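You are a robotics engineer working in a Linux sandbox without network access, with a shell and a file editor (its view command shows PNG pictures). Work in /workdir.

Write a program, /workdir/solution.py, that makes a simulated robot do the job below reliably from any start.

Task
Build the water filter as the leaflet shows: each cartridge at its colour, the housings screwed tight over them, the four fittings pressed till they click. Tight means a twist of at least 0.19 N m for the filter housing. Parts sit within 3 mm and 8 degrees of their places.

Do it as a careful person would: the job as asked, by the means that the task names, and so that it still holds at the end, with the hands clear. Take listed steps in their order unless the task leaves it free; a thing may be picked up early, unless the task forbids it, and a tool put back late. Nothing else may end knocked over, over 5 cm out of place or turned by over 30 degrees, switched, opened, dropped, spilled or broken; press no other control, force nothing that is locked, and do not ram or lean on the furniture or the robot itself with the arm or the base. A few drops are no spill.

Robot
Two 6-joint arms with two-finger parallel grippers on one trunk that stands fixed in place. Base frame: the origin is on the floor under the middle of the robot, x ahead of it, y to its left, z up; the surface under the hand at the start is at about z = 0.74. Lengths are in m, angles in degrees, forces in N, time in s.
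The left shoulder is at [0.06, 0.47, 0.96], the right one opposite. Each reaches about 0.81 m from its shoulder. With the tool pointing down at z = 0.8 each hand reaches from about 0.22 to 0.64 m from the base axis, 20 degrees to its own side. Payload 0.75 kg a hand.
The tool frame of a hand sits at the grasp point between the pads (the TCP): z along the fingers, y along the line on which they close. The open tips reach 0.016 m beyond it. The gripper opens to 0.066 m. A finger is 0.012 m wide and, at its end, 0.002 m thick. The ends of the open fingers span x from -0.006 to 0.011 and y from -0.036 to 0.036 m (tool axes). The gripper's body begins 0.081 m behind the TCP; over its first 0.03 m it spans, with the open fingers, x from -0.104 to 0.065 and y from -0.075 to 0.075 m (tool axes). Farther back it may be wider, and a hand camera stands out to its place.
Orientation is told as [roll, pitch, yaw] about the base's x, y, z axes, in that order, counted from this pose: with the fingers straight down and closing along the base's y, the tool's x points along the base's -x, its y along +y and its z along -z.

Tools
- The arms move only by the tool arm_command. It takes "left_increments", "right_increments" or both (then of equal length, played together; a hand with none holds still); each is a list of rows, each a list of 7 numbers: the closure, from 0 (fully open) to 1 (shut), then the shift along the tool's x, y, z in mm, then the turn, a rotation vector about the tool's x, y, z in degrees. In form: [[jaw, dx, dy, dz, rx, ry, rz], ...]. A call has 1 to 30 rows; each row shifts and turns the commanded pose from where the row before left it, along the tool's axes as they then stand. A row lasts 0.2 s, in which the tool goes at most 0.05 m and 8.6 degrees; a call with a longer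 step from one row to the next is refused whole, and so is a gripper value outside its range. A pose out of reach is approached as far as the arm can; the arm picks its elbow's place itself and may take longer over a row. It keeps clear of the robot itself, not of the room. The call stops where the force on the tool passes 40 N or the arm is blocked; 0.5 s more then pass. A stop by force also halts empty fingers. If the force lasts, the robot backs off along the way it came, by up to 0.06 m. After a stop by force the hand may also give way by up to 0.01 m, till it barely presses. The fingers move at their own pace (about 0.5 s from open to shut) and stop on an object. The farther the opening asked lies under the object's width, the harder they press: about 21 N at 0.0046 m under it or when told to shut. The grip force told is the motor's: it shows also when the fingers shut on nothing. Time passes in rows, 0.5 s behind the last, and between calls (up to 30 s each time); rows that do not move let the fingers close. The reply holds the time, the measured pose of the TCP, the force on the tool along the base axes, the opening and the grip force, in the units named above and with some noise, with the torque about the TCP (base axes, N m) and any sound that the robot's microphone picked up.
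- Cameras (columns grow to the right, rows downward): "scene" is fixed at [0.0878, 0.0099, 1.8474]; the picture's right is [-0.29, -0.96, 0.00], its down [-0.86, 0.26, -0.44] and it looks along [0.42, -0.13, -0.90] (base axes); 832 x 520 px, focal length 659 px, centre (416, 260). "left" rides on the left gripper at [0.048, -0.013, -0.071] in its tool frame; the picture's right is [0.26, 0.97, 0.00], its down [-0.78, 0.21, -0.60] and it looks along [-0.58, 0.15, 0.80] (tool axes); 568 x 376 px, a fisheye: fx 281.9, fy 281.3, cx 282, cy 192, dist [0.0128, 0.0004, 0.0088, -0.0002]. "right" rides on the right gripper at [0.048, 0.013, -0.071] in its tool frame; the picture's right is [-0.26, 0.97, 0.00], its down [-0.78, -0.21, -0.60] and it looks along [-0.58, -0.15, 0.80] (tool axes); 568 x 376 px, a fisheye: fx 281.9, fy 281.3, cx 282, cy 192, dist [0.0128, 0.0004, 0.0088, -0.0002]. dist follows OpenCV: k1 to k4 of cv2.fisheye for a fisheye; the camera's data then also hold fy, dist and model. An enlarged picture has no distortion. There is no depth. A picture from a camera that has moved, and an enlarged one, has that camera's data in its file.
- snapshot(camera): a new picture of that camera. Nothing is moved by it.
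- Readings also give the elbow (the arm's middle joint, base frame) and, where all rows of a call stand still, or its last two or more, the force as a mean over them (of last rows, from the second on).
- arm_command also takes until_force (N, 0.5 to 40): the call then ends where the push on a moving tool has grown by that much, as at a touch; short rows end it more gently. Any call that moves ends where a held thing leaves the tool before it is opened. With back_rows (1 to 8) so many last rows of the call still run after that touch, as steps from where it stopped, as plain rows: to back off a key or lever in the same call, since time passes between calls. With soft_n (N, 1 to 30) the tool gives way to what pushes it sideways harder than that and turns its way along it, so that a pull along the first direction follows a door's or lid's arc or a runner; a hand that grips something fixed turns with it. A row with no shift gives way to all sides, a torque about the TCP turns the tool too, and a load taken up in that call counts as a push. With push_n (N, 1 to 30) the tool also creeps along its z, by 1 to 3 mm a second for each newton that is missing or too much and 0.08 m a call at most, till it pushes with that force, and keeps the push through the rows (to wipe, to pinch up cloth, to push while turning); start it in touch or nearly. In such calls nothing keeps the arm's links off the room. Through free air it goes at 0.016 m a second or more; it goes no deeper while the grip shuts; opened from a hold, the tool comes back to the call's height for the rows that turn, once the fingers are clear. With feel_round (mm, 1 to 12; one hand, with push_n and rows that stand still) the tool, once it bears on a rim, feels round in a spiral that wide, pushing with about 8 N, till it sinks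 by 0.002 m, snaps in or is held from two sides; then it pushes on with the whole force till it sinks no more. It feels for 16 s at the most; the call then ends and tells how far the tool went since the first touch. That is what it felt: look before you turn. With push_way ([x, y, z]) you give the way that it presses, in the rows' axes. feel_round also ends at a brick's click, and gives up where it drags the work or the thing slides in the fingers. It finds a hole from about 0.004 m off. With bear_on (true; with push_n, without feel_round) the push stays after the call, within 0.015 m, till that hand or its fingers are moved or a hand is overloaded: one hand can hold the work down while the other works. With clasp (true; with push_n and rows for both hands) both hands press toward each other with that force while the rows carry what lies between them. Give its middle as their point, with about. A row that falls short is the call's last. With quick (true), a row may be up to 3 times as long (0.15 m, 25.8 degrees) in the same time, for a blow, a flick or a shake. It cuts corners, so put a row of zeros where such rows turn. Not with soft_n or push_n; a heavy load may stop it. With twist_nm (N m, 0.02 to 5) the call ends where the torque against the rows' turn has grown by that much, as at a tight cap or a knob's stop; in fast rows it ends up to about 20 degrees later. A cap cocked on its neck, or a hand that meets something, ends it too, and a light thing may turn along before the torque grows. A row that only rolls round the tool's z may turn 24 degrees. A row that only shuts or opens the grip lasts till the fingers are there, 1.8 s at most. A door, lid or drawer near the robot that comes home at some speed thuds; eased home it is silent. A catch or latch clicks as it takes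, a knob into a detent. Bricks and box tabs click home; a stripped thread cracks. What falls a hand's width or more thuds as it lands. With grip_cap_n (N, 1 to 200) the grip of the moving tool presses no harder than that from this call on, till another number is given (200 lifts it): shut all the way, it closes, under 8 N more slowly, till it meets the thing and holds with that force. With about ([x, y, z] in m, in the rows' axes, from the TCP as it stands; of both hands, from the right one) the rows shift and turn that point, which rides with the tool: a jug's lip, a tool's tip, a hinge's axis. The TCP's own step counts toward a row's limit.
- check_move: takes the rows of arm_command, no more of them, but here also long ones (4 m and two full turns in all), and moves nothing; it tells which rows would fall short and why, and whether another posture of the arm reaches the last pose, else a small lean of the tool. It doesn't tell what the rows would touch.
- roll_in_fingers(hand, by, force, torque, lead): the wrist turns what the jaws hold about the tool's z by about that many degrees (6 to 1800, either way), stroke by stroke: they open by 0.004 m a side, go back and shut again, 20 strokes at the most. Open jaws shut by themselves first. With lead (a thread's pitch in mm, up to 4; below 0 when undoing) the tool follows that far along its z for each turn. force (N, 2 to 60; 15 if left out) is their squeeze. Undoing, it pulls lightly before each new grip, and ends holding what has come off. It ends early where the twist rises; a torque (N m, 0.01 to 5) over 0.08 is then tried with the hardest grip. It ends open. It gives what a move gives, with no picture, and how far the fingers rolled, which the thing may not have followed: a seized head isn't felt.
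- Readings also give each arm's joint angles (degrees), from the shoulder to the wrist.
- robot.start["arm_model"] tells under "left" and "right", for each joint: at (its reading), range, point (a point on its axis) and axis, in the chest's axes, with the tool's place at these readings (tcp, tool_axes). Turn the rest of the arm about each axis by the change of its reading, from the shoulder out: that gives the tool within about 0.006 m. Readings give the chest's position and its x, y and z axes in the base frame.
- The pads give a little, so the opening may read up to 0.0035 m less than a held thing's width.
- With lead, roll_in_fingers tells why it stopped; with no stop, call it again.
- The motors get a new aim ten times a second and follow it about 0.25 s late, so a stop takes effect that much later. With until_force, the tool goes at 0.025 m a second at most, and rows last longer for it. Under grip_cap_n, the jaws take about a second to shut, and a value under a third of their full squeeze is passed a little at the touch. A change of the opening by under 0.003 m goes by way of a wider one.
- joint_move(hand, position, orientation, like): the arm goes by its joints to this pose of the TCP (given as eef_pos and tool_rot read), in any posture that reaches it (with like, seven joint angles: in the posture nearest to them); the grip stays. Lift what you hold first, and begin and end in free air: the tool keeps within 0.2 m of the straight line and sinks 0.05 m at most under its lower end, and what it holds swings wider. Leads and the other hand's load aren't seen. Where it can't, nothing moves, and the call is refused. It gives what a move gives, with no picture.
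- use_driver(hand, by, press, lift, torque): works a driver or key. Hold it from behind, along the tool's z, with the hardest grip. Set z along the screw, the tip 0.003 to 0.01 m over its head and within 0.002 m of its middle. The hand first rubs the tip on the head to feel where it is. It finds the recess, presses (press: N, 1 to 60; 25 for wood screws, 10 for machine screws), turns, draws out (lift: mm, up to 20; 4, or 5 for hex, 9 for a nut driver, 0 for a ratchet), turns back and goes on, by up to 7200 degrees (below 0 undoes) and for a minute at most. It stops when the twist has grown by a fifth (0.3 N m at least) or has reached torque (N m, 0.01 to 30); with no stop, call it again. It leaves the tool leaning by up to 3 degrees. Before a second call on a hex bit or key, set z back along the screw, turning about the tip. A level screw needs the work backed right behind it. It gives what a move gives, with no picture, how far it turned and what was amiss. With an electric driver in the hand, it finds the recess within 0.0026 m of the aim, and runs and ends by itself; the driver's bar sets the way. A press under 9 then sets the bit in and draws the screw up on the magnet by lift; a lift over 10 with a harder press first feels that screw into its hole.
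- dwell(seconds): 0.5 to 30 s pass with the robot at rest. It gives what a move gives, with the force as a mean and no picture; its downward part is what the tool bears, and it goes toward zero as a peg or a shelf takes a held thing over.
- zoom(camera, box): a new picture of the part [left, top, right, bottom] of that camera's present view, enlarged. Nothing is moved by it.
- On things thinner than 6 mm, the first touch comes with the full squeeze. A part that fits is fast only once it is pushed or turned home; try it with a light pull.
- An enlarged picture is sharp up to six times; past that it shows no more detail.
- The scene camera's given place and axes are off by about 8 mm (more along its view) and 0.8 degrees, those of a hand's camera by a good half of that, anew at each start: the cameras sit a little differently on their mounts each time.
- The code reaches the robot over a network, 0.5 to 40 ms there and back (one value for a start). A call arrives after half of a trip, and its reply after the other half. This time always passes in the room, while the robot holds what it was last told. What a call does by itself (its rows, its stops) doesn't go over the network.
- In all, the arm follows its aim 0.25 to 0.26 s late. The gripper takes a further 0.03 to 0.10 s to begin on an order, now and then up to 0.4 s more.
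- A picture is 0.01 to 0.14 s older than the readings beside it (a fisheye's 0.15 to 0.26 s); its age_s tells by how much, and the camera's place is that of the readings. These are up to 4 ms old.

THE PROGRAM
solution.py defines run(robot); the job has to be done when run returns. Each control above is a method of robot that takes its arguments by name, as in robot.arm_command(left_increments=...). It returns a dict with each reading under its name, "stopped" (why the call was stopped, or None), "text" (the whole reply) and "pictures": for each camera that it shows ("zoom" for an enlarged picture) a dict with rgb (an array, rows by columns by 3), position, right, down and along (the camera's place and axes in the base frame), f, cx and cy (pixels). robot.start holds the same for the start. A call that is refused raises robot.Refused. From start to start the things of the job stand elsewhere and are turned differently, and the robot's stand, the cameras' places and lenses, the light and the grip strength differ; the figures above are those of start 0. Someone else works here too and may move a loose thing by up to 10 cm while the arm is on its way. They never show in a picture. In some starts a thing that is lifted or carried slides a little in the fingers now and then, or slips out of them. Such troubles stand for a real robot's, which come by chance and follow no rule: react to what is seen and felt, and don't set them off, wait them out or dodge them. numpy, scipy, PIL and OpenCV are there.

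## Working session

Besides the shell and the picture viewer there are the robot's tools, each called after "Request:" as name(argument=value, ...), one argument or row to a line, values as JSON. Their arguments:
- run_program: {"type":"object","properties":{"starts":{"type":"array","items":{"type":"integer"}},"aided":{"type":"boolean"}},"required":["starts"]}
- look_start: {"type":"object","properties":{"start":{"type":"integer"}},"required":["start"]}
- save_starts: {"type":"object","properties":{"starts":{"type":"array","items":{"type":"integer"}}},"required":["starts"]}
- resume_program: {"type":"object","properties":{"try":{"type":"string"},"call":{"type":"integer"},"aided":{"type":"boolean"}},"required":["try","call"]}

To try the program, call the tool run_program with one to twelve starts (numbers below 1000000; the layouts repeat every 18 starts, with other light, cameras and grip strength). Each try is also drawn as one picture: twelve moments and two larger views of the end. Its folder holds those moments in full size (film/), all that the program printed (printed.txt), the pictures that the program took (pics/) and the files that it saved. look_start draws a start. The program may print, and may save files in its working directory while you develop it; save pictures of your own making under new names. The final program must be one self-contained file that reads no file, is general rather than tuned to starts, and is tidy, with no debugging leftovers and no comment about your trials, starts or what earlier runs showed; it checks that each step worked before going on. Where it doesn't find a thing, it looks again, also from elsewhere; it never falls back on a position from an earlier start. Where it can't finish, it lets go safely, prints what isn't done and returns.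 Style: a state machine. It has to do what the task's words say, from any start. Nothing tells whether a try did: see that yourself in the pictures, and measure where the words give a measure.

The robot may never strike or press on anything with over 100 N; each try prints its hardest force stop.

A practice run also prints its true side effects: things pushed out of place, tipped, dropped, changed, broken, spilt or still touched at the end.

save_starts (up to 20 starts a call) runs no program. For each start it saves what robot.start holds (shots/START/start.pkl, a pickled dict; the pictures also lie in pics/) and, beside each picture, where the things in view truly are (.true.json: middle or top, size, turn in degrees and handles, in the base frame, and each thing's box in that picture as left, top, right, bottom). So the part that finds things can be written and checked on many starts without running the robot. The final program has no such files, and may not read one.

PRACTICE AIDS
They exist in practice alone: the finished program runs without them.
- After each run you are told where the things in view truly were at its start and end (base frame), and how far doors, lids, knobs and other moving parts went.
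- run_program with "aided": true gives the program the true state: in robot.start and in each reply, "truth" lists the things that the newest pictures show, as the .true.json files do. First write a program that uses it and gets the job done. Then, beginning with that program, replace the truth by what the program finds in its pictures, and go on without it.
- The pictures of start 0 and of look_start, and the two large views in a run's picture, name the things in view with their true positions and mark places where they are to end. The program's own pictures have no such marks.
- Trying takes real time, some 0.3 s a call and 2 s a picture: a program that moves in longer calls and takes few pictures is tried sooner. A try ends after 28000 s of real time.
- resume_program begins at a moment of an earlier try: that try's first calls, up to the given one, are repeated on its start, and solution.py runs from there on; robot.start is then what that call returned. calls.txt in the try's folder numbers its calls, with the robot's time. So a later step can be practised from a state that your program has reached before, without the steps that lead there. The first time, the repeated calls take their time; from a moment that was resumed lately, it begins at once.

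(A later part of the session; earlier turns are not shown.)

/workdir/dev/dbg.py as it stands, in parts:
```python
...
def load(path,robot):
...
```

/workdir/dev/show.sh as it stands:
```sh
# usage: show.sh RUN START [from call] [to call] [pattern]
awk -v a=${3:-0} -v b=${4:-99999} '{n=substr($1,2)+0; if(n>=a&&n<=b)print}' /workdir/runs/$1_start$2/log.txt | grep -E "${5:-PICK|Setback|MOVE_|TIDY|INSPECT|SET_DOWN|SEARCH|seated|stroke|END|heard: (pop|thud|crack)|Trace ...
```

View /workdir/runs/029_start175/film.png

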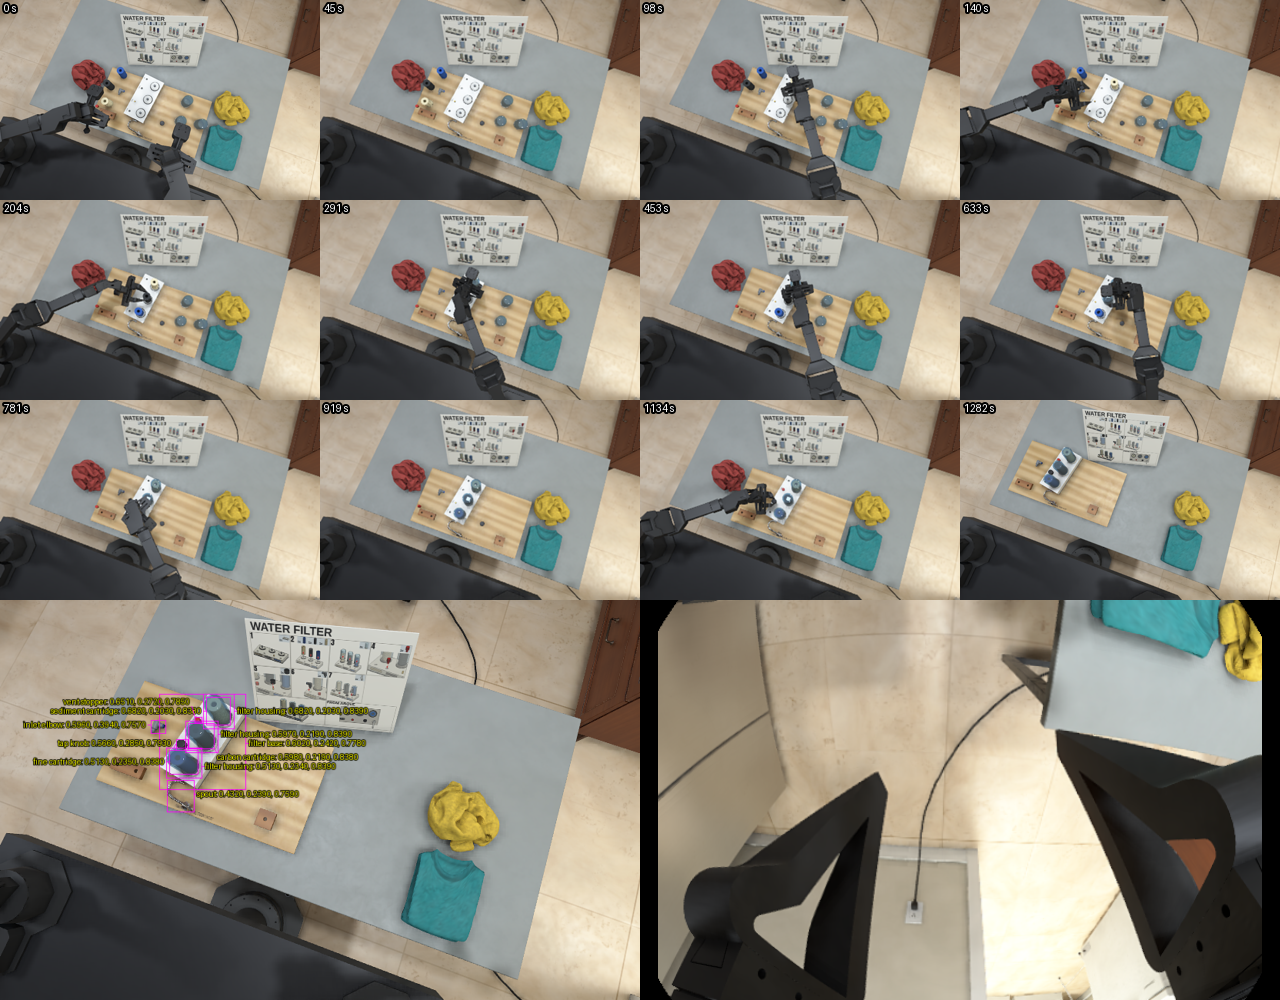

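```bash
cd /workdir; head -40 runs/029_start175/log.txt | cut -c1-200; echo; head -30 runs/029_start171/log.txt | cut -c1-200; echo; sed -n '/^\[79[01]/,$p' runs/029_start175/log.txt | cut -c1-170 | head -30; ls runs/029_start175/ | head -30; ls runs/029_start175/pics | head -40
```

```text
[0 t0] forced scout
[0 t0] LOOK_ROUND 
[2 t8]    go right [-72 -18 102   0  96   0] err [-0.4  0.4 -1.4] [-0.1  0.2  0.1]
[4 t15]    go left [ 72 -18 102   0  96   0] err [ 0.6 -1.9 -1.6] [-0.2  0.4  0.1]
[8 t15]   survey boa?(0,0,0;0) bas?(0,0,0;0) lea?(0,70,132;0) car?(0,0,46;0) car?(0,0,46;0) car?(0,0,46;0) hou?(0,0,56;0) hou?(0,0,56;0) hou?(0,0,56;0) sto?(0,0,19;0) kno?(0,0,10;0) elb?(4,0,24;0) spo
[8 t15] SCOUT 
[10 t21]    go right [ 36  23  67   0  90 -24] err [ 0.5 -1.1 -0.5] [ 0.1  0.4 -0.1]
[11 t21]     see#1 board True sup 0.55 n 193 st 3.0 [-12.5  11.3  -0.3] [ 0.4 -0.3 -7.3]
[11 t21]     see#2 filter base True sup 0.91 n 367 st 2.0 [-4.1  0.3 -3.4] [0.2 0.9 2.2]
[11 t21] LOOK_ROUND 
[12 t34]    go right [-72 -18 102   0  96   0] err [-0.6  0.2 -1.6] [ 0.3  0.3 -0. ]
[16 t34]     see#3 leaflet True sup 0.99 n 274 st 1.7 [ 5.8  4.8 -7.4] [-0.7  1.8  1.2]
[17 t34]     see#4 fine cartridge True sup 0.94 n 227 st 1.3 [9.7 5.2 5.9] [-0.3 -0.3 -0. ]
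[19 t34]     see#5 carbon cartridge True sup 0.93 n 229 st 1.0 [-1.3 -1.5  1.6] [-0.2 -0.2  0. ]
[20 t34]     see#6 sediment cartridge True sup 0.83 n 232 st 2.9 [-3.1 -2.3  4. ] [ 2.1 -0.5 -0. ]
[23 t34]     see#7 housing True sup 0.70 n 424 st 2.8 [-0.1 -4.6  5.3] [-1.4 -1.   0.1]
[25 t34]     see#8 housing True sup 0.72 n 426 st 1.5 [-4.7 -0.2  2.9] [-0.4 -0.3  0. ]
[26 t34]     see#9 housing True sup 0.71 n 418 st 3.1 [-5.7 -1.4  1.8] [-0.8 -2.   0. ]
[28 t34]     see#10 vent stopper True sup 0.86 n 71 st 0.6 [-4.8  3.8  0.3] [ 0.4 -0.1 -0. ]
[29 t34]     see#11 tap knob True sup 0.89 n 63 st 0.5 [-1.9  0.7 -0.2] [ 0.2 -0.  -0. ]
[30 t34]     see#12 inlet elbow True sup 0.90 n 103 st 1.2 [-0.1  1.4 -1.6] [ 0.6 -0.1 -7. ]
[31 t34]     see#13 spout True sup 0.85 n 211 st 1.2 [-2.1  0.1 -0.1] [-6.4  5.4  2.3]
[31 t34]   survey boa(540,201,749;0) bas(525,-54,779;1) lea(826,-67,867;2) car(615,105,795;0) car(524,148,795;0) car(431,121,795;2) hou(468,-294,796;1) hou(490,-401,796;0) hou(583,-293,796;2) sto(392,
[31 t34] CHOOSE 
[34 t60]    go right [ 35  51  38  15  80 124] err [-0.8  0.5  0.2] [ 0.   0.1 -0.2]
[35 t60]     see#14 fingers True sup 0.91 n 295 st 2.9 [ 3.1 -3.6 -6.8] [-0.4  0.2  0.1]
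[36 t60]     see#15 filter base True sup 0.90 n 541 st 1.3 [ 4.2 -1.   1.3] [-0.  -0.1  0.2]
[37 t65]    go right [ 33  28  90  28  34 133] err [-0.4  0.1 -1.3] [ 0.1  0.  -0.1]
[38 t65]     see#16 fingers True sup 0.90 n 312 st 0.7 [ 0.   0.  -0.1] [-0.   0.1  0. ]
[39 t65]     see#17 filter base True sup 0.81 n 715 st 1.5 [ 1.9 -0.4  0.1] [ 0.1 -0.1 -0.2]
[40 t70]    go right [44 37 67 -5 59 16] err [ 0.6 -1.1 -1.7] [-0.1  0.1 -0.1]
[41 t70]     see#18 fingers True sup 0.96 n 312 st 0.7 [ 0.  0. -0.] [-0.  -0.1 -0. ]
[42 t70]     see#19 filter base True sup 0.88 n 712 st 1.8 [-1.2 -1.1 -0.7] [0.1 0.  0.1]
[42 t70]   useful 60.7 None None
[42 t70]   useful 60.7 None None
[42 t70] CHOOSE 
[43 t70] PICK sediment cartridge right w39 36>34 filter base c0.1
[44 t84]    go right [57 54 44  4 46 -4] err [-0.7  0.5 -2.9] [-0.2  0.1 -0.1]
[45 t84]     see#20 sediment cartridge True sup 0.86 n 294 st 4.0 [ 5.8 -1.5 -1.2] [-1.7 -0.3  0.3]
[46 t86]    line z 0.8789 err [-1.   0.  -2.8] [-0.3 -0.3  0.2] F [-7.6, -10.8, -1.3]

[0 t0] forced scout
[0 t0] LOOK_ROUND 
[2 t8]    go right [-72 -18 102   0  96   0] err [-0.6  1.1 -0.1] [ 0.2 -0.  -0. ]
[4 t15]    go left [ 72 -18 102   0  96   0] err [-0.1 -0.3 -1.8] [-0.3  0.2 -0.3]
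[8 t15]   survey boa?(0,0,0;0) bas?(0,0,0;0) lea?(0,70,132;0) car?(0,0,46;0) car?(0,0,46;0) car?(0,0,46;0) hou?(0,0,56;0) hou?(0,0,56;0) hou?(0,0,56;0) sto?(0,0,19;0) kno?(0,0,10;0) elb?(4,0,24;0) spo
[8 t15] SCOUT 
[10 t21]    go right [ 36  22  68   0  90 -24] err [-1.4 -1.  -1.5] [-0.2  0.3 -0. ]
[11 t21]     see#1 filter base True sup 0.81 n 357 st 2.0 [ 13.4   5.4 -14.6] [-3.1 -0.3  0.5]
[11 t21] Setback: the base or its board is not to be seen.
[11 t21] CHOOSE 
[12 t21]     not there filter base 0.27 821
[13 t21]     not there filter base 0.27 821
[13 t21] LOOK_ROUND 
[14 t35]    go right [-72 -18 102   0  96   0] err [-1.   0.3  0.6] [ 0.2 -0.  -0.1]
[18 t35]     see#2 board True sup 0.88 n 538 st 0.5 [ 4.1  5.1 -0.4] [-0.1  0.4 -0. ]
[18 t35]     see#3 filter base True sup 0.91 n 492 st 0.9 [ 7.6  1.8 -0.9] [-0.6  0.1  0.2]
[18 t35]     see#4 leaflet True sup 1.00 n 293 st 1.6 [26.4 -5.8  0.6] [ 0.3  1.2 -0.3]
[19 t35]     see#5 fine cartridge True sup 0.83 n 277 st 1.9 [1.  0.4 0.6] [ 0.3  0.1 -0. ]
[20 t35]     see#6 carbon cartridge True sup 0.76 n 282 st 1.9 [-0.4 -3.3  0.6] [-0.   0.1 -0. ]
[21 t35]     see#7 sediment cartridge True sup 0.85 n 264 st 1.6 [ 2.1  3.5 -0.2] [-0.  -1.2  0. ]
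[24 t35]     see#8 housing True sup 0.81 n 479 st 2.6 [-3.8  0.8  8. ] [-0.2 -0.6 -0. ]
[26 t35]     see#9 housing True sup 0.72 n 476 st 2.9 [-3.5 -0.3  0.9] [-0.  -0.4 -0. ]
[27 t35]     see#10 housing True sup 0.77 n 472 st 2.2 [-6.5  7.6  7.1] [-0.1 -0.4 -0. ]
[28 t35]     see#11 vent stopper True sup 0.85 n 79 st 0.3 [-2.   2.   0.1] [ 0.2 -0.   0. ]
[29 t35]     see#12 tap knob True sup 0.95 n 67 st 0.5 [-0.6  0.5  0. ] [ 0.  -0.3 -0. ]
[30 t35]     see#13 inlet elbow True sup 0.92 n 124 st 0.8 [-0.4  2.5  0.1] [ 1.2  4.4 -3.7]
[31 t35]     see#14 spout True sup 0.88 n 257 st 1.1 [ 0.5  0.9 -1.5] [ 0.6 -3.7  7.3]
[31 t35]   survey boa(473,-107,749;0) bas(599,-76,781;1) lea(872,-106,873;1) car(587,51,795;0) car(531,130,795;0) car(385,44,795;1) hou(624,-264,805;0) hou(494,-252,805;0) hou(522,-388,805;0) sto(482,
[31 t35] CHOOSE 
[34 t64]    go right [ 21  57  35  33  76 107] err [ 1.2 -0.8 -1.7] [-0.1  0.2 -0. ]

[790 t1214]     see#219 inlet elbow True sup 0.91 n 225 st 0.8 [ 0.1  0.3 -0.3] [ 0.5 -0.3 -0.1]
[790 t1214] Setback: no way to take the inlet elbow.
[790 t1214] CHOOSE 
[790 t1214] INSPECT 
[791 t1220]    go left [ 72 -18 102   0  96   0] err [ 0.9  0.9 -2.4] [-0.4  0.2  0.1]
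[791 t1220] TIDY 
[792 t1220]     see#220 board False sup 0.04 n 373 st 0.3 [ 0.5 -0.1  0. ] [-0.  -0.  -0.1]
[792 t1220]     see#221 board False sup 0.11 n 455 st 3.1 [7.4 7.7 0.2] [-0.  -0.   8.1]
[792 t1220]     see#222 board False sup 0.17 n 448 st 4.1 [18.2 50.5  3. ] [ 1.6 -0.1  8. ]
[796 t1220]     see#223 board True sup 0.83 n 434 st 3.1 [-4.2 -7.1 -2.6] [0.  0.  0.4]
[798 t1229]    go right [ 16  12 125  22  41 -91] err [-0.6 -0.3  0.7] [-0.   0.  -0.1]
[799 t1229]     see#224 board False sup 0.26 n 151 st 3.5 [-0.2 -2.4 -1.6] [ 0.1 -0.1 -0.3]
[799 t1229]     see#225 board True sup 0.90 n 151 st 4.7 [ 3.9 -1.5 -4.2] [ 0.6 -0.8 -0.9]
[799 t1229]     took board [ 3.7 -1.4 -3.   0.6 -0.7 -0.9]
[800 t1230]    line z 0.8086 err [-1.6 -0.4  0.6] [-0.4  0.   0.1] F [-0.4, 0.8, 2.4]
[801 t1231]    line z 0.7816 err [-0.8 -0.6 -2.3] [ 0.   0.3 -0. ] F [0.9, -0.2, 1.8]
[802 t1232]    line z 0.7636 err [-1.1 -0.5 -1.2] [ 0.   0.6 -0. ] F [-0.5, 0.8, 2.4]
[803 t1234]    line z 0.7636 err [ 0.4  0.8 -0.7] [ 0.  -0.2  0. ] F [4.6, 0.4, -2.3]
[804 t1235]    grip 0 gap 0.0509 22.9 F [5.9, 2.2, -3.1]
[806 t1242]    go left [-52  42  77   1  62  38] err [-0.6  0.5  0.3] [0.  0.1 0.1]
[807 t1242]     see#226 board True sup 0.81 n 105 st 3.7 [-3.8  1.3  0.9] [0.4 0.3 0.5]
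[808 t1244]    line z 0.8146 err [ 0.4  1.4 -1. ] [ 0.1  0.1 -0. ] F [5.3, -6.0, -2.6]
[809 t1245]    line z 0.7876 err [-1.7  0.8 -0.5] [ 0.3 -0.1  0.1] F [0.3, 0.0, 2.4]
[810 t1246]    line z 0.7696 err [-0.7 -0.3 -0.7] [-0.   0.2 -0. ] F [-4.1, 5.9, 2.4]
[811 t1247]    grip 0 gap 0.0376 22.8 F [-5.6, 7.3, 6.5]
[814 t1262]    both True (array([448.2, -14.9, 765.3]), array([-11.3, -15.5,   7. ]), 0.0509) (array([450.5, 380.9, 771.3]), array([ 6.3, -4.8, -3.7]), 0.0379)
[815 t1263]    push [0.  0.  0.1] F [0.7, 0.1, -8.5] 
[816 t1264]    push [0.  0.  0.1] F [-5.1, 1.9, -9.6] 
[817 t1265]    grip 0.065 gap 0.0649 0.1 F [0.1, -0.8, -2.8]
[818 t1266]    line z 0.8127 err [-0.3 -0.5  0.1] [-0.  -0.2 -0. ] F [0.0, 0.4, -3.0]
calls.txt
ck0.pkl
ck103.pkl
ck104.pkl
ck11.pkl
ck112.pkl
ck124.pkl
ck128.pkl
ck129.pkl
ck143.pkl
ck157.pkl
ck161.pkl
ck162.pkl
ck287.pkl
ck288.pkl
ck298.pkl
ck308.pkl
ck31.pkl
ck312.pkl
ck313.pkl
ck407.pkl
ck408.pkl
ck418.pkl
ck42.pkl
ck428.pkl
ck43.pkl
ck432.pkl
ck433.pkl
ck500.pkl
ck501.pkl
000_left.json
000_left.png
000_right.json
000_right.png
000_scene.json
000_scene.png
007_zoom.json
007_zoom.png
008_zoom.json
008_zoom.png
009_zoom.json
009_zoom.png
010_zoom.json
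010_zoom.png
014_zoom.json
014_zoom.png
017_zoom.json
017_zoom.png
018_zoom.json
018_zoom.png
019_zoom.json
019_zoom.png
020_zoom.json
020_zoom.png
021_zoom.json
021_zoom.png
022_zoom.json
022_zoom.png
023_zoom.json
023_zoom.png
024_zoom.json
024_zoom.png
026_zoom.json
026_zoom.png
027_zoom.json
027_zoom.png
028_zoom.json
028_zoom.png
029_zoom.json
029_zoom.png
```

```bash
cd /workdir; cat src/g_world.py
```

```text
# ------------------------------------------------------------------------------------- world

STANDING, UPSIDE_DOWN = np.eye(3), rot_x(np.pi)
LYING, LYING_OVER, ON_NOZZLE = rot_x(np.pi / 2), rot_x(-np.pi / 2), rot_y(40 * DEG)
UNSEEN = Shape().box((200, -800, 740), (950, 500, 880))       # where things may stand
TRUNK = Shape().box((-200, -620, 500), (195, 620, 838))


@dataclass(eq=False)
class Kind:
    name: str
    shape: Shape
    middle: tuple               # a point near its centre, in millimetres
    rests: tuple                # the ways in which it can rest on a level surface, and their odds
    round: bool = True
    colour: tuple = None        # the usual colour as View.colours gives it, and the tolerance
    probes: tuple = ()          # heights on its axis where it shows this colour
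    bore: float = 0.0           # a radius that passes its bore, in millimetres
    roughness: float = 0.15     # how far its edges may lie from the model's, in millimetres
    support: float = 0.5        # how much of its outline a picture must bear out


def cartridge_kind(name, colour, tolerance):
    return Kind(name, cartridge_shape(), (0, 0, 45.6), ((STANDING, 0), (LYING, -0.08)),
                colour=(colour, tolerance), probes=(15, 35, 55, 75), bore=13.5)


FINGERS = Kind("fingers", finger_bodies(0), (0, 0, 0), ())
BASE = Kind("filter base", base_shape(), (0, 0, 0), ((STANDING, 0),), False)
BOARD = Kind("board", board_shape(), (0, 0, 0), ((STANDING, 0),), False, roughness=0.5, support=0.45)
LEAFLET = Kind("leaflet", leaflet_shape(), (0, 70, 132), ((STANDING, 0),), False, roughness=3.0, support=0.35)
SEDIMENT = cartridge_kind("sediment cartridge", (-0.3, 0.07, -0.2), (0.5, 0.09, 0.16))
CARBON = cartridge_kind("carbon cartridge", (-1.55, 0, 0), (0.85, 0.18, 0.25))
FINE = cartridge_kind("fine cartridge", (-1.0, -0.4, 0.5), (0.8, 0.25, 0.25))
HOUSING = Kind("housing", housing_shape(), (0, 0, 55.5), ((STANDING, 0), (LYING, -0.03), (UPSIDE_DOWN, -0.2)),
               colour=((-0.75, -0.17, 0.07), (0.5, 0.15, 0.17)), probes=(45, 60, 75, 90), support=0.45)
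STOPPER = Kind("vent stopper", stopper_shape(), (0, 0, 19), ((STANDING, 0), (LYING, -0.08), (UPSIDE_DOWN, -0.15)),
               colour=((-1.0, 0.85, -0.1), (0.9, 0.35, 0.4)), probes=(18, 22, 26), roughness=0.3, support=0.55)
KNOB = Kind("tap knob", knob_shape(), (0, 0, 9.5), ((STANDING, 0), (LYING, -0.2)),
            colour=((-1.4, 0, 0), (0.85, 0.18, 0.25)), probes=(5, 10, 15), roughness=0.3, support=0.6)
ELBOW = Kind("inlet elbow", elbow_shape(), (4, 0, 24), ((LYING, 0), (LYING_OVER, 0), (ON_NOZZLE, -0.1), (UPSIDE_DOWN, -0.25)),
             False, colour=((-0.8, 0.01, 0), (0.7, 0.13, 0.2)), probes=(16, 24, 32), roughness=0.3, support=0.6)
SPOUT = Kind("spout", spout_shape(), (15, 0, 55), ((rot_x(1.67), 0), (rot_x(-1.67), 0)), False,
             roughness=0.5, support=0.5)


class Thing(Body):
    """A thing in the room.  Its parent is the arm that holds it or the base that it sits in."""

    def __init__(self, belief, kind, parent=None):
        super().__init__(belief, np.eye(4), spread(0), parent, np.array(kind.middle) * MM)
        self.kind, self.shape, self.known = kind, kind.shape, False
        self.radius = norm(self.shape.points - self.pivot).max()

    @property
    def points(self):
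        return apply(self.pose, self.shape.points)

    def distance(self, points):
        return self.shape.distance(apply(inverse(self.pose), points))


@dataclass
class Lead:
    """A place where a picture may show a thing."""
    view: View
    rest: np.ndarray        # the pose in which the thing would rest there
    doubt: np.ndarray
    match: Match
    odds: float

    @property
    def merit(self):
        return self.match.merit + self.odds


class World:
    """What is known of the room, and how pictures add to it."""

    AREA = np.array([(0.2, -0.75), (0.95, 0.45)])

    def __init__(self, robot):
        self.robot, self.belief = robot, Belief()
        self.arms = [Arm(robot, self.belief, side) for side in ("right", "left")]
        self.lens = robot.start["pictures"]["scene"]
        self.camera = Camera(self.belief, camera_pose(self.lens), spread(8 * MM, 12 * MM, 0.8 * DEG))
        kinds = BOARD, BASE, LEAFLET, FINE, CARBON, SEDIMENT, HOUSING, HOUSING, HOUSING, STOPPER, KNOB, ELBOW, SPOUT
        self.things = [Thing(self.belief, kind) for kind in kinds]
        self.board, self.base, self.leaflet, *self.parts = self.things
        self.fingers = {arm: Thing(self.belief, FINGERS, arm) for arm in self.arms}
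        self.clothes = Shape()
        self.mirages = []       # kinds and places that the scene camera showed and a hand camera did not

    def known(self, *left_out):
        return [thing for thing in self.things if thing.known and thing not in left_out]

    def seated(self):
        return [part for part in self.parts if part.parent is self.base]

    def level(self, points):
        """The height of the table, the board, its blocks or the base under each point."""
        height = np.full(points.shape[:-1], TABLE)
        for thing, top in ((self.board, TABLE + BOARD_THICKNESS), (self.base, TABLE + BOARD_THICKNESS + BASE_HEIGHT)):
            local = apply(inverse(thing.pose), points)
            for corners in thing.shape.points[:8 * len(thing.shape.hulls) * thing.known].reshape(-1, 8, 3):
                low, high = corners.min(0), corners.max(0)
                height[np.all((local[..., :2] > low[:2]) & (local[..., :2] < high[:2]), -1)] = top + high[2]
        return height

    def sockets(self, kind):
        """The things in whose holes or on whose posts such a part may stand, and where its foot then is."""
        holes = [(self.board, (x, y, z - 12)) for x, y, z in HOLDERS] + [(self.base, (*hole, -12)) for hole in (INLET, VENT, OUTLET)]
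        posts = [(self.base, (*boss, 9.7)) for boss in BOSSES]
        sockets = holes if kind in (STOPPER, ELBOW, SPOUT) else posts if kind in (SEDIMENT, CARBON, FINE, HOUSING) else []
        feet = [apply(support.pose, np.array(place) * MM) for support, place in sockets]
        return [support for support, _ in sockets], np.reshape(feet, (-1, 3))

    def riders(self):
        """The board and what rests on it."""
        loose = [thing for thing in self.known(self.board, self.leaflet) if thing.parent is None]
        return [self.board] + [thing for thing in loose if self.level(thing.middle[None])[0] > TABLE]

    @contextmanager
    def supposing(self, move):
        """Within this, the board and what rests on it are taken to be shifted by so much."""
        places = [(thing, thing.local) for thing in self.riders()]
        for thing, place in places:
            thing.local = shift(move) @ place
        try:
            yield
        finally:
            for thing, place in places:
                thing.local = place

    def ground(self, thing):
        """Takes in that a loose part stands in a socket, or rests on what is under it."""
        supports, feet = self.sockets(thing.kind)
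        misses = norm((feet - thing.pose[:3, 3]) * (1, 1, 0.4))
        if thing.pose[2, 2] > 0.9 and np.any(misses < 6 * MM):
            support = supports[misses.argmin()]
            for axis, doubt in enumerate(np.array([1, 1, 1.5 if support is self.board else 4]) * MM):
                foot, socket = thing.pose[:3, 3], self.sockets(thing.kind)[1][misses.argmin()]
                self.belief.observe((thing.jacobian(foot) - support.jacobian(foot))[axis], (socket - foot)[axis], doubt)
            return
        points = thing.points
        levels = self.level(points[:, None] + circle(UP, 4)[0] * 4 * MM)
        surely, perhaps = points[:, 2] - levels.min(1), points[:, 2] - levels.max(1)
        gaps = surely if surely.min() < 0 else perhaps
        if surely.min() < 0 or 0 < perhaps.min() < 8 * MM:
            self.belief.observe(thing.jacobian(points[gaps.argmin()])[2], -gaps.min(), 0.7 * MM)

    # -- pictures of the scene camera

    def scene_pixels(self, points):
        local = apply(inverse(self.camera.pose), points)
        return local[:, :2] / local[:, 2:] * self.lens["f"] + (self.lens["cx"], self.lens["cy"])

    def scene_zoom(self, corner, size):
        return self.robot.zoom(camera="scene", box=[*corner.tolist(), *(corner + size).tolist()])["pictures"]["zoom"]

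    def close_up(self, points):
        """An enlarged picture from the scene camera that takes in these points."""
        whole, pixels = np.array(self.lens["rgb"].shape[1::-1]), self.scene_pixels(points)
        size = whole * np.clip(np.max((np.ptp(pixels, axis=0) + 12) / whole), 1 / 6, 1)
        corner = np.clip((pixels.min(0) + pixels.max(0) - size) / 2, 0, whole - size)
        return View(self.scene_zoom(corner, size), self.camera)

    def overview(self):
        """The scene camera's whole view, pieced together at twice its size."""
        half = np.array(self.lens["rgb"].shape[1::-1]) / 2
        tiles = [[self.scene_zoom(half * (column, row), half) for column in (0, 1)] for row in (0, 1)]
        rgb = np.vstack([np.hstack([tile["rgb"] for tile in row]) for row in tiles])
        return View({**tiles[0][0], "rgb": rgb}, self.camera)

    # -- measuring

    def members(self, thing):
        """The shapes by which to fit a thing; while it is lost, what sits on it counts as well."""
        riders = [other for other in self.things if other.parent is thing and not thing.known]
        return [(thing.shape, np.eye(4))] + [(other.shape, other.local) for other in riders]

    def fitter(self, view, thing):
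        view.pose = view.camera.pose
        hiders = [(other.shape, other.pose, -2.5 * MM if other is self.board else 1 * MM) for other in self.known(thing)
                  if (other.parent is not thing or thing.known) and (other is not self.board or thing in self.parts)]
        for arm in self.arms:
            if arm.camera is view.camera:
                hiders.append((finger_bodies(arm.gap), arm.pose, 1 * MM))
            elif view.camera is self.camera:
                hiders.append((arm.shape(), np.eye(4), 0))
        return Fitter(view, self.members(thing), thing.pivot, hiders, thing.kind.roughness * MM)

    def expectation(self, view, thing):
        """How the thing's pose before the camera depends on the errors, and the covariance of that pose."""
        jacobian = thing.jacobian(thing.middle) - view.camera.jacobian(thing.middle)
        return jacobian, jacobian @ self.belief.covariance @ jacobian.T + spread(0.15 * MM, tilt=0.05 * DEG) ** 2

    def match(self, view, thing, fitter, effort, start=None):
        """Fits the thing near where it is believed to be.  None: the picture doesn't bear that out."""
        doubt = np.linalg.cholesky(self.expectation(view, thing)[1])
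        match = fitter.fit(thing.pose, doubt, effort) if start is None else fitter.refine(start, thing.pose, doubt, (3, 2))
        plain = thing in self.parts and not thing.kind.colour       # with no colour to go by, more of the outline must show
        return match if match.support > thing.kind.support + 0.14 * plain and match.strain < 6.5 else None

    def take_in(self, view, thing, match):
        self.belief.update(*self.expectation(view, thing), twist_between(thing.pose, match.pose, thing.middle), match.information)
        if thing in self.parts and thing.parent is None:
            self.ground(thing)

    def track(self, view, thing, doubts, fitter=None, effort=1, gain=0.08):
        """Measures the thing, allowing for greater movement while that adds so much to the support.

        Returns whether it was found; None if too little of it is in view.
        """
        fitter, kept = fitter or self.fitter(view, thing), self.belief.covariance.copy()
        if len(fitter.outline(thing.pose)[0]) < 20:
            return None
        best = None
        for number, doubt in enumerate(doubts):
            thing.loosen(doubt)
            match = self.match(view, thing, fitter, effort + number)
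            self.belief.covariance = kept.copy()
            if best and (match is None or match.support < best[0].support + gain):
                break
            best = match and (match, doubt)
            if match and match.support > thing.kind.support + 0.3:
                break
        if best:
            thing.loosen(best[1])
            self.take_in(view, thing, best[0])
        return bool(best)

    def is_there(self, view, thing):
        """Whether the picture bears out the thing's place.  None: too little of it is in view."""
        fitter = self.fitter(view, thing)
        whole = len(Fitter(view, fitter.members, thing.pivot).outline(thing.pose, border=None)[0])
        match = fitter.refine(thing.pose, thing.pose, spread(2 * MM, tilt=0.002 / thing.radius), (5, 3, 2))
        return None if match.count < max(0.6 * whole, 12) else bool(match.support > 0.8 * thing.kind.support)

    def refresh(self):
        """Forgets the places of things that the scene camera no longer shows there."""
        loose = [thing for thing in self.known(self.board, self.leaflet) if thing.parent is None]
        view = self.close_up(np.vstack([thing.points for thing in loose]))
        for thing in loose:
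            if self.is_there(view, thing) is False and self.is_there(self.close_up(thing.points), thing) is False:
                thing.known = False

    def take_white(self, view):
        """Notes how this camera shows the white top of the base."""
        top = apply(self.base.pose, np.array([(x, -16, 0) for x in range(-120, 121, 10)]) * MM)
        pixels = view.project(top)
        x, y = pixels[view.contains(pixels)].astype(int).T
        if len(x) > 5:
            view.camera.white = np.percentile(view.rgb[y, x], 75, axis=0)

    # -- finding

    def has_colour(self, view, kind, points):
        """Whether the picture has the kind's colour at each point, or round it where a bore may be in the way."""
        mean, tolerance = kind.colour
        ring = np.vstack([np.zeros(3), circle(view.pose[:3, 2], 6)[0] * kind.bore * MM])
        fits = np.all(np.abs(view.colours(view.project(points[:, None] + ring)) - mean) < tolerance, -1)
        return fits[:, 0] | (fits.sum(1) > 3)

    def places(self, view, thing, rest, step, near):
        """Where the thing's middle might be if it rests in this way."""
        kind = thing.kind
        low, high = self.AREA if near is None else (near[:2] - 0.13, near[:2] + 0.13)
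        x, y = np.meshgrid(*(np.arange(a, b, step) for a, b in zip(low, high + (0.12 * (kind is LEAFLET), 0))))
        places = np.column_stack([x.ravel(), y.ravel(), 0 * x.ravel()])
        ground = {BASE: TABLE + BOARD_THICKNESS + BASE_HEIGHT - 26.5 * MM, BOARD: TABLE, LEAFLET: TABLE}
        foot = 0.45 * np.ptp(thing.shape.points[:, 1]) * np.vstack([np.eye(2, 3), -np.eye(2, 3)])
        level = ground[kind] if kind in ground else np.sort(self.level(places[:, None] + foot), 1)[:, 1:3].mean(1)
        places[:, 2] = level - ((thing.shape.points - thing.pivot) @ rest[2]).min()
        places = places[view.contains(view.project(places)) & ((places - view.eye) @ view.pose[:3, 2] > 0.05)]
        if kind.colour:
            places = places[self.has_colour(view, kind, places)]
        if thing in self.parts and len(places):
            places = places[view.is_busy(places, min(thing.radius, 0.035)) & (self.clothes.distance(places) > -0.02)]
            for other in self.known(thing, self.board):
                if other.kind is not HOUSING:
                    back = inverse(other.pose)
                    places = places[~other.shape.hides(apply(back, view.eye), apply(back, places), -2 * MM)]
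        return places

    def sweep(self, view, thing, rest, places, step):
        """Rough poses at which the thing's outline lies on edges of the picture, best first."""
        fitter, found = Fitter(view, self.members(thing), thing.pivot), []
        if thing.kind.round and abs(rest[2, 2]) > 0.99:
            mains, turns = [0.0], [0.0]
        else:
            mains = [-np.pi / 2] if thing.kind in (BOARD, LEAFLET) else np.arange(6) * np.pi / 3
            count = int(np.ceil(np.pi / 3 * thing.radius / (1.5 * step)))
            turns = (np.arange(count) - (count - 1) / 2) * np.pi / 3 / count
        size = np.median(norm(places - view.eye)) * (0.2 if thing in self.parts and np.ptp(thing.shape.points @ rest[2]) < 0.06 else 0.11)
        cells = np.floor((places - places.min(0))[:, :2] / size) @ (1, 1000)
        for cell in np.unique(cells):
            group = places[cells == cell]
            centre = group[norm(group - group.mean(0)).argmin()]
            for main in mains:
                found += fitter.slide(frame(rot_z(main) @ rest, centre) @ shift(-thing.pivot), group, turns, step)
        return sorted(found, key=lambda entry: -entry[0])

    def rest_doubt(self, thing, pose, across, yaw):
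        """The doubt about a thing that rests on something, given that about its place and turn."""
        if thing not in self.parts:
            return spread(across, *{BASE: (2 * MM, 0.7 * DEG), BOARD: (0.5 * MM, 0.1 * DEG), LEAFLET: (6 * MM, DEG)}[thing.kind], yaw)
        uneven = np.ptp(self.level(apply(pose, thing.pivot + 1.15 * (thing.shape.points - thing.pivot)))) > 0
        if abs(pose[2, 2]) < 0.99 or not thing.kind.round:
            return spread(across, (5 if uneven else 1.5) * MM, (10 if uneven else 6) * DEG, yaw)
        return spread(across, (5 if uneven else 1) * MM, (8 if uneven and thing.kind is KNOB else 0.7) * DEG, DEG)

    def try_out(self, view, thing, rough, step, count, odds):
        """Fits the thing at the best few of the rough poses."""
        fitter, tried, leads, least = self.fitter(view, thing), [], [], 0.0
        for score, pose in rough[:120]:
            fresh = all(np.any(np.array(gap_between(pose, other)) > (2 * step, 0.5)) for other in tried)
            if len(tried) < count and score > least and fresh and self.has_room(thing, pose):
                tried, least = tried + [pose], max(least, 0.55 * score)
                doubt = self.rest_doubt(thing, pose, step, step / thing.radius)
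                doubt += spread(0) if thing in self.parts else spread(0, 10 * MM, 0.7 * DEG, 0)
                match = fitter.fit(pose, doubt, 0.15, 1)
                hidden = 1 - match.count / max(len(Fitter(view, fitter.members, thing.pivot).outline(match.pose, border=None)[0]), 1)
                if match.count >= 12 and self.looks_like(view, thing.kind, match.pose):
                    leads.append(Lead(view, pose, doubt, match, odds - hidden ** 2 * (thing in self.parts)))
        return leads

    def look_closer(self, thing, lead, pictures):
        points = apply(lead.match.pose, thing.shape.points)
        shown = [view for view in pictures if view.contains(view.project(points), 20).all()]
        pictures += [] if shown else [self.close_up(points)]
        view = shown[0] if shown else pictures[-1]
        match = self.fitter(view, thing).refine(lead.match.pose, lead.rest, lead.doubt, (8, 5, 3, 2))
        return Lead(view, lead.rest, lead.doubt, match, lead.odds)

    def propped(self, thing, lead):
        """Leads for a small part that leans on something, near another lead."""
        step, rough = 2 * MM, []
        grid = np.array([(x, y, 0) for x in range(-5, 6) for y in range(-5, 6)]) * step
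        for tilt in np.arange(25, 130, 22) * DEG:
            for spin in [0.0] if thing.kind.round else np.arange(12) * np.pi / 6:
                rest = rot_x(tilt) @ rot_z(spin)
                middle = apply(lead.match.pose, thing.pivot)
                height = self.level(middle[None])[0] - ((thing.shape.points - thing.pivot) @ rest[2]).min()
                rough += self.sweep(lead.view, thing, rest, lead.view.on_level(lead.view.project(middle), height) + grid, step)[:3]
        return self.try_out(lead.view, thing, sorted(rough, key=lambda entry: -entry[0]), step, 5, -0.05)

    def find(self, view, thing, near=None):
        """Looks for the thing all over the picture, or near a place."""
        thing.known, kind, leads = False, thing.kind, []
        step = 0.004 + 0.03 * thing.radius
        for number, (rest, odds) in enumerate(kind.rests):
            if (kind, number) not in view.sweeps:
                places = self.places(view, thing, rest, step, near)
                view.sweeps[kind, number] = self.sweep(view, thing, rest, places, step) if len(places) else []
            leads += self.try_out(view, thing, view.sweeps[kind, number], step, 3 if odds else 5, odds)
        places = self.sockets(kind)[1] + UP * thing.pivot[2]
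        places = places[view.contains(view.project(places))]
        if len(places):
            places = (places[:, None] + circle(UP, 12)[0] * thing.pivot[0]).reshape(-1, 3)
            seated = self.try_out(view, thing, self.sweep(view, thing, STANDING, places, step), step, 2, 0.0)
            leads += [lead for lead in seated if lead.match.pose[2, 2] > np.cos(9 * DEG)]
        for lead in leads if view.camera is self.camera else []:
            middle = apply(lead.match.pose, thing.pivot)
            lead.odds -= 0.1 * sum(other is kind and norm(place - middle) < 0.012 for other, place in self.mirages)
        leads.sort(key=lambda lead: -lead.merit)
        leads = [lead for lead in leads[:4] if lead.merit > max(0.6 * kind.support, 0.75 * leads[0].merit)]
        if view.camera is self.camera and thing in self.parts:
            pictures = []
            leads = sorted((self.look_closer(thing, lead, pictures) for lead in leads), key=lambda lead: -lead.merit)
        if leads and thing.radius < 0.03 and leads[0].merit < 0.76:
            leads += self.propped(thing, leads[0])
        best = max(leads, key=lambda lead: lead.merit, default=None)
        if best and best.merit > kind.support - 0.05:
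            thing.put(best.rest, self.rest_doubt(thing, best.rest, 0.05, 0.2))
            match = self.match(best.view, thing, self.fitter(best.view, thing), 1, best.match.pose)
            if match and match.count >= 20:
                thing.known = True
                self.take_in(best.view, thing, match)
        return thing.known

    def covered(self, kind, pose):
        """The cartridges on the base that such a part at this pose would stand over."""
        return [part for part in self.seated() if kind is HOUSING and part.kind.bore and norm(part.pose[:3, 3] - pose[:3, 3]) < 0.01]

    def has_room(self, thing, pose):
        if thing not in self.parts:
            return TRUNK.distance(apply(pose, thing.shape.points)).min() > -0.05
        core = apply(pose, thing.pivot + 0.6 * (thing.shape.points[::5] - thing.pivot))
        others = self.known(thing, self.board, self.leaflet, *self.covered(thing.kind, pose))
        return all(other.distance(core).min() > -6 * MM * (other is self.base) for other in others)

    def looks_like(self, view, kind, pose):
        if not kind.colour or self.covered(kind, pose):
            return True
        return self.has_colour(view, kind, apply(pose, np.outer(kind.probes, UP) * MM)).mean() > 0.5

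    def find_clothes(self, view):
        """Takes large patches of strong colour, and table beside the board that is out of view, for heaps of cloth."""
        cell = 0.005
        x, y = np.meshgrid(np.arange(0.1, 1.0, cell), np.arange(-0.95, 0.65, cell))
        ground = np.dstack([x, y, 0 * x + TABLE + 0.03])
        pixels, local = view.project(ground), np.abs(apply(inverse(self.board.pose), ground))
        beside = (np.abs(local[..., 0] - 0.44) < 0.115) & (local[..., 1] < 0.23) & self.board.known
        strong = np.where(view.contains(pixels), norm(view.colours(pixels)[..., 1:]) > 0.55, beside)
        strong = cv2.morphologyEx(np.uint8(strong), cv2.MORPH_CLOSE, np.ones((3, 3)))
        strong = cv2.morphologyEx(strong, cv2.MORPH_OPEN, cv2.getStructuringElement(cv2.MORPH_ELLIPSE, (13, 13)))
        count, labels = cv2.connectedComponents(cv2.erode(strong, np.ones((5, 5))))
        self.clothes = Shape()
        for label in range(1, count):
            patch = ground[labels == label][:, :2]
            rim = patch[(patch @ circle(UP, 10)[0][:, :2].T).argmax(0)]
            crown = rim + (patch.mean(0) - rim) * np.minimum(0.05 / norm(patch.mean(0) - rim), 0.5)[:, None]
            corners = [(*xy, z) for ring, z in ((rim, TABLE), (rim, TABLE + 0.03), (crown, TABLE + 0.085)) for xy in ring]
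            self.clothes.hull(np.array(corners) / MM)

    def find_work(self, view):
        """Looks for the board and the base if need be; returns whether both are known."""
        return all([thing.known or self.find(view, thing) for thing in (self.board, self.base)])

    def survey(self):
        """Looks with the scene camera for everything whose place isn't known.  False: no board or no base."""
        view, anew = self.overview(), not (self.base.known and self.clothes.hulls)
        if not self.find_work(view):
            return False
        if anew:
            self.take_white(view)
            self.find_clothes(view)
        for thing in self.things:
            if not thing.known:
                self.find(view, thing)
        return True
```

```bash
cd /workdir; python3 - <<'EOF'
import cv2,numpy as np,glob,json
ims=[]
for r in ('175','171'):
    f=sorted(glob.glob(f'runs/029_start{r}/pics/*_zoom.json'))[4]; c=json.load(open(f)); print(f,{k:c[k] for k in ('position','f','cx','cy')}); ims.append(cv2.resize(cv2.imread(f[:-4]+'png'),(568,376)))
v=cv2.imread('runs/029_start175/v001.jpg'); ims.append(cv2.resize(v,(568,376)))
cv2.imwrite('pics/a.png',np.hstack(ims))
EOF
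sed -n '/def look/,/^$/p' src/f_arm.py; for s in 166 171 189 225 107 174 177 178; do echo == $s; grep -E "Setback|entered" runs/029_start$s/log.txt | cut -c1-100; done
```

```text
runs/029_start175/pics/014_zoom.json {'position': [0.4043, -0.2265, 1.0833], 'f': 378.5, 'cx': 284.9, 'cy': 377.4}
runs/029_start171/pics/014_zoom.json {'position': [0.4027, -0.227, 1.0823], 'f': 379.0, 'cx': 285.0, 'cy': 374.9}
    def look(self, points, least=0.2):
        """An enlarged picture from the hand camera that takes in these points."""
        time.sleep(0.3)         # a picture is older than the readings beside it, so the arm must have come to rest
        local = apply(inverse(self.camera.pose), points)
        flat = np.clip(local[:, :2] / np.maximum(local[:, 2:], 0.01), (-1.3, -0.75), (1.3, 0.75))
        (u, v), half = (flat.min(0) + flat.max(0)) / 2, max(np.ptp(flat, axis=0).max() / 2, least)
        ends = np.array([(u - half, v), (u + half, v)])
        ends *= (self.lens["f"] * np.arctan(norm(ends)) / np.maximum(norm(ends), 1e-9))[:, None]
        height, width = self.lens["rgb"].shape[:2]
        left, right = np.clip(ends[:, 0] + self.lens["cx"], 0, width).tolist()
        middle = float(np.clip(ends[:, 1].mean() + self.lens["cy"], 12, height - 12))
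        reply = self.robot.zoom(camera=self.side, box=[left, middle - 10, right, middle + 10])
        picture = reply["pictures"]["zoom"]
        self.listen(reply)
        self.note(camera_pose(picture) @ inverse(self.mount))
        return View(picture, self.camera)
== 166
[525 t755] Setback: the spout slipped out of the fingers.
[528 t756] Setback: the arm was stopped on its way.
[589 t847]   entered 1.8 tilt 0.5 False
[594 t852]   entered 0.5 tilt 0.7 False
[598 t857] Setback: the spout does not sit in its place.
[626 t887]   entered 1.8 tilt 1.5 False
== 171
[11 t21] Setback: the base or its board is not to be seen.
[659 t1029] Setback: the inlet elbow does not sit in its place.
[740 t1173]   entered 1.0 tilt 1.0 False
[745 t1179]   entered 0.8 tilt 2.7 False
[749 t1184] Setback: the spout does not sit in its place.
== 189
[583 t948]   entered 0.9 tilt 0.8 False
[664 t1086]   entered -0.5 tilt 1.0 False
[669 t1091]   entered 0.7 tilt 1.9 False
[673 t1097] Setback: the spout does not sit in its place.
== 225
[162 t276] Setback: the carbon cartridge slipped out of the fingers.
[694 t1090]   entered 0.6 tilt 2.0 False
== 107
[303 t538] Setback: the housing is not where it was.
[323 t563] Setback: the housing slipped out of the fingers.
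== 174
[219 t355] Setback: the housing slipped out of the fingers.
== 177
[233 t366] Setback: the housing is not where it was.
[637 t974]   entered 0.7 tilt 2.1 False
[642 t979]   entered -6.4 tilt 5.0 False
[646 t984] Setback: the spout does not sit in its place.
== 178
[476 t660] Setback: the spout needs another grasp.
```

View /workdir/pics/a.png

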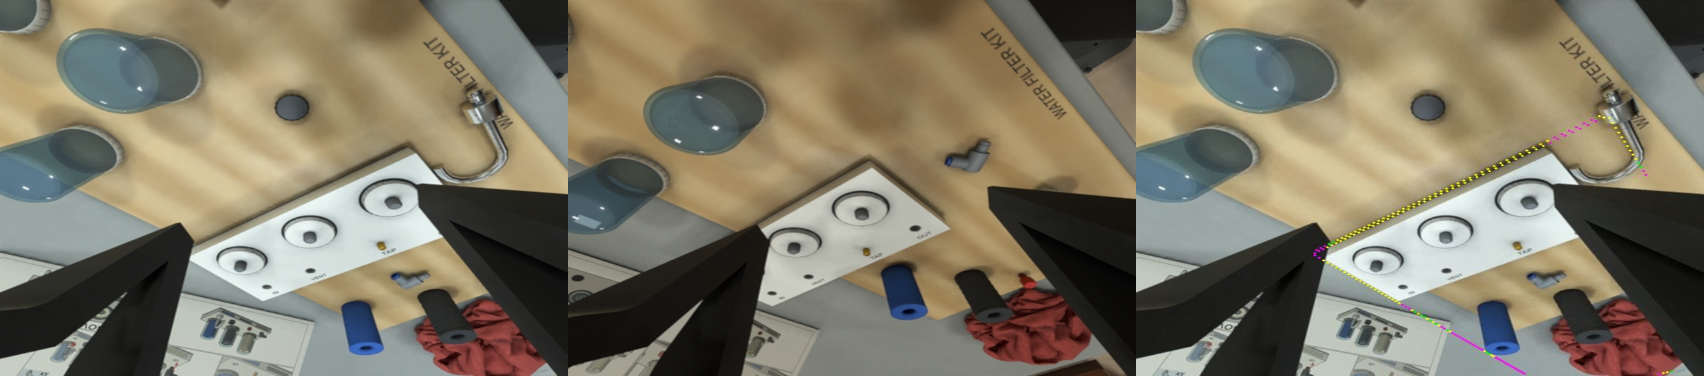

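```bash
cd /workdir; for a in "189 655 700" "166 580 636" "177 630 677"; do set -- $a; echo == $1; W=120 sh dev/show.sh 029 $1 $2 $3 'PICK|push|lower|entered|seated|heard|Setback|ease|grip'; done; for r in 025 026 027; do echo $r $(cat runs/${r}_start*/log.txt 2>/dev/null | grep -c "spout does not sit") $(ls -d runs/${r}_start* | wc -l); done
```

```text
== 189
[663 t1086] lower spout -> -0.3 aside [0. 0.] off [ 0.2 -1.3 -0.3] sight [-0.1 -0.9 -0.4]
[664 t1086] entered -0.5 tilt 1.0 False
[665 t1088] push [-0. -0. -6.] F [2.9, -3.9, 11.4] [104. -35.7 -13.4]
[666 t1089] push [ -0. -0. -11.] F [3.0, -3.5, 16.8] [104. -35.5 -13.4]
[667 t1090] push [ -0. -0. -17.] F [6.0, -4.8, 23.1] [103.8 -35.3 -13.5]
[668 t1091] push [ -0. -0. -24.] F [3.6, -4.6, 28.9] [103.8 -35.4 -13.8]
[669 t1091] entered 0.7 tilt 1.9 False
[670 t1093] push [-0. -0. -1.5] F [-2.1, 2.2, 8.2] [103.1 -36.9 -11.9]
[671 t1095] grip 0.0389 gap 0.0384 0.0 F [2.0, -1.6, -0.1]
[673 t1097] seated spout True [103.4 -36.2 -11.8] tilt 1.7 yaw -88.1
[673 t1097] Setback: the spout does not sit in its place.
[675 t1097] PICK spout left w25 42>42 filter base c0.7
[681 t1108] grip 0 gap 0.0234 28.6 F [-7.3, 14.4, 2.8]
[682 t1110] !! heard: pop 
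[692 t1120] !! heard: snap 
[692 t1120] lower spout -> 0.8 aside [0. 0.] off [ 0.3 -0.5 0.8] sight [ 0.2 -0.1 -1. ]
[693 t1121] push [-0. -0. -1.5] F [-1.9, 3.8, 8.2] [103.7 -37.4 -11.6]
[694 t1122] grip 0.0389 gap 0.0386 0.0 F [-2.1, 4.8, -0.4]
[696 t1124] seated spout True [103.8 -37.6 -11.8] tilt 0.4 yaw -90.0
== 166
[586 t844] push [-0. -0. -5.] F [1.9, -5.5, 3.2] [103.5 -39.8 -6.2]
[586 t844] ease True 12.5 6.2
[588 t847] lower spout -> 1.4 aside [0. 0.] off [0.5 0.5 1.4] sight [ 0.1 -0.9 -0.3]
[589 t847] entered 1.8 tilt 0.5 False
[590 t848] push [-0. -0. -6.] F [3.5, -8.2, 9.9] [102.6 -39.9 -11.5]
[591 t850] push [ -0. -0. -11.] F [5.0, -9.9, 15.1] [102.5 -39.8 -11.6]
[592 t851] push [ -0. -0. -17.] F [3.5, -11.1, 18.5] [102.3 -40.4 -12.3]
[593 t852] push [ -0. -0. -24.] F [5.9, -16.3, 24.5] [102. -41.5 -14.3]
[594 t852] entered 0.5 tilt 0.7 False
[595 t853] push [-0. -0. -1.5] F [3.1, -8.2, 4.5] [102.3 -42.7 -12.4]
[596 t855] !! heard: pop 
[596 t855] grip 0.0389 gap 0.0382 0.0 F [0.6, 0.5, 0.5]
[598 t857] seated spout True [103.4 -39.6 -10.7] tilt 0.8 yaw -90.8
[598 t857] Setback: the spout does not sit in its place.
[600 t857] PICK spout left w25 52>51 filter base c1.0
[606 t865] grip 0 gap 0.0233 28.9 F [-3.7, 6.6, 3.2]
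[616 t877] push [-0. -0. -5.] F [0.5, -0.5, 10.5] [102.2 -35.8 0.7]
[617 t878] push [-0. -0. -9.] F [2.2, -2.0, 15.3] [102.2 -36.1 0.4]
[617 t878] ease False 13.2 12.8
[617 t878] lower spout -> 12.8 aside [0. 0.] off [ 2.2 -1.2 12.8] sight [ 0.1 -0.9 -0.4]
[623 t885] push [-0. -0. -5.] F [3.8, -10.5, 2.8] [102.9 -40.6 -7.6]
[623 t885] ease True 11.7 4.8
[625 t887] lower spout -> 1.1 aside [-0.1 0.4] off [0.5 1.9 1.1] sight [ 0.1 -0.9 -0.4]
[626 t887] entered 1.8 tilt 1.5 False
[627 t889] !! heard: snap 
[627 t889] push [-0. -0. -6.] F [3.4, -5.8, 8.0] [102.9 -39.7 -12.1]
[628 t890] push [-0. -0. -1.5] F [2.5, -6.2, 4.6] [102.9 -39.8 -12.1]
[629 t892] grip 0.0389 gap 0.0382 0.0 F [3.6, -4.7, -0.4]
[631 t894] seated spout True [103.7 -37.7 -11.6] tilt 1.8 yaw -91.9
== 177
[636 t974] lower spout -> 0.5 aside [0. 0.] off [0. 0.7 0.5] sight [ 0.2 0.6 -0.7]
[637 t974] entered 0.7 tilt 2.1 False
[638 t976] push [-0. -0. -6.] F [-5.4, -2.5, 12.7] [103.6 -35.3 -12.4]
[639 t977] push [ -0. -0. -11.] F [10.9, 4.4, 17.8] [103.9 -35.4 -12.8]
[640 t978] push [ -0. -0. -17.] F [15.7, 5.5, 17.7] [104. -36.5 -16.3]
[641 t979] push [ -0. -0. -24.] F [14.2, 5.4, 25.6] [103.8 -38.2 -19.9]
[642 t979] entered -6.4 tilt 5.0 False
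[643 t981] push [-0. -0. -1.5] F [6.6, 2.2, 9.6] [103.7 -44. -19.5]
[644 t982] grip 0.023 gap 0.0229 1.0 F [3.8, 0.8, 3.9]
[646 t984] seated spout True [102.6 -41.6 -17.6] tilt 3.2 yaw -90.2
[646 t984] Setback: the spout does not sit in its place.
[648 t984] PICK spout right w9 31>34 filter base c2.3
[656 t994] grip 0 gap 0.0073 33.3 F [-14.5, -5.2, 1.1]
[657 t996] !! heard: pop 
[669 t1008] !! heard: snap 
[669 t1008] lower spout -> -0.3 aside [0. 0.] off [-0.3 1. -0.3] sight [ 0.2 0.6 -0.8]
[670 t1009] push [-0. -0. -1.5] F [9.2, 0.7, 10.5] [103.6 -36.9 -12.9]
[671 t1010] grip 0.023 gap 0.0227 0.0 F [2.8, 0.7, 1.5]
[673 t1011] seated spout True [104.2 -36. -12.4] tilt 1.0 yaw -90.4
025 2 12
026 0 12
027 0 12
```

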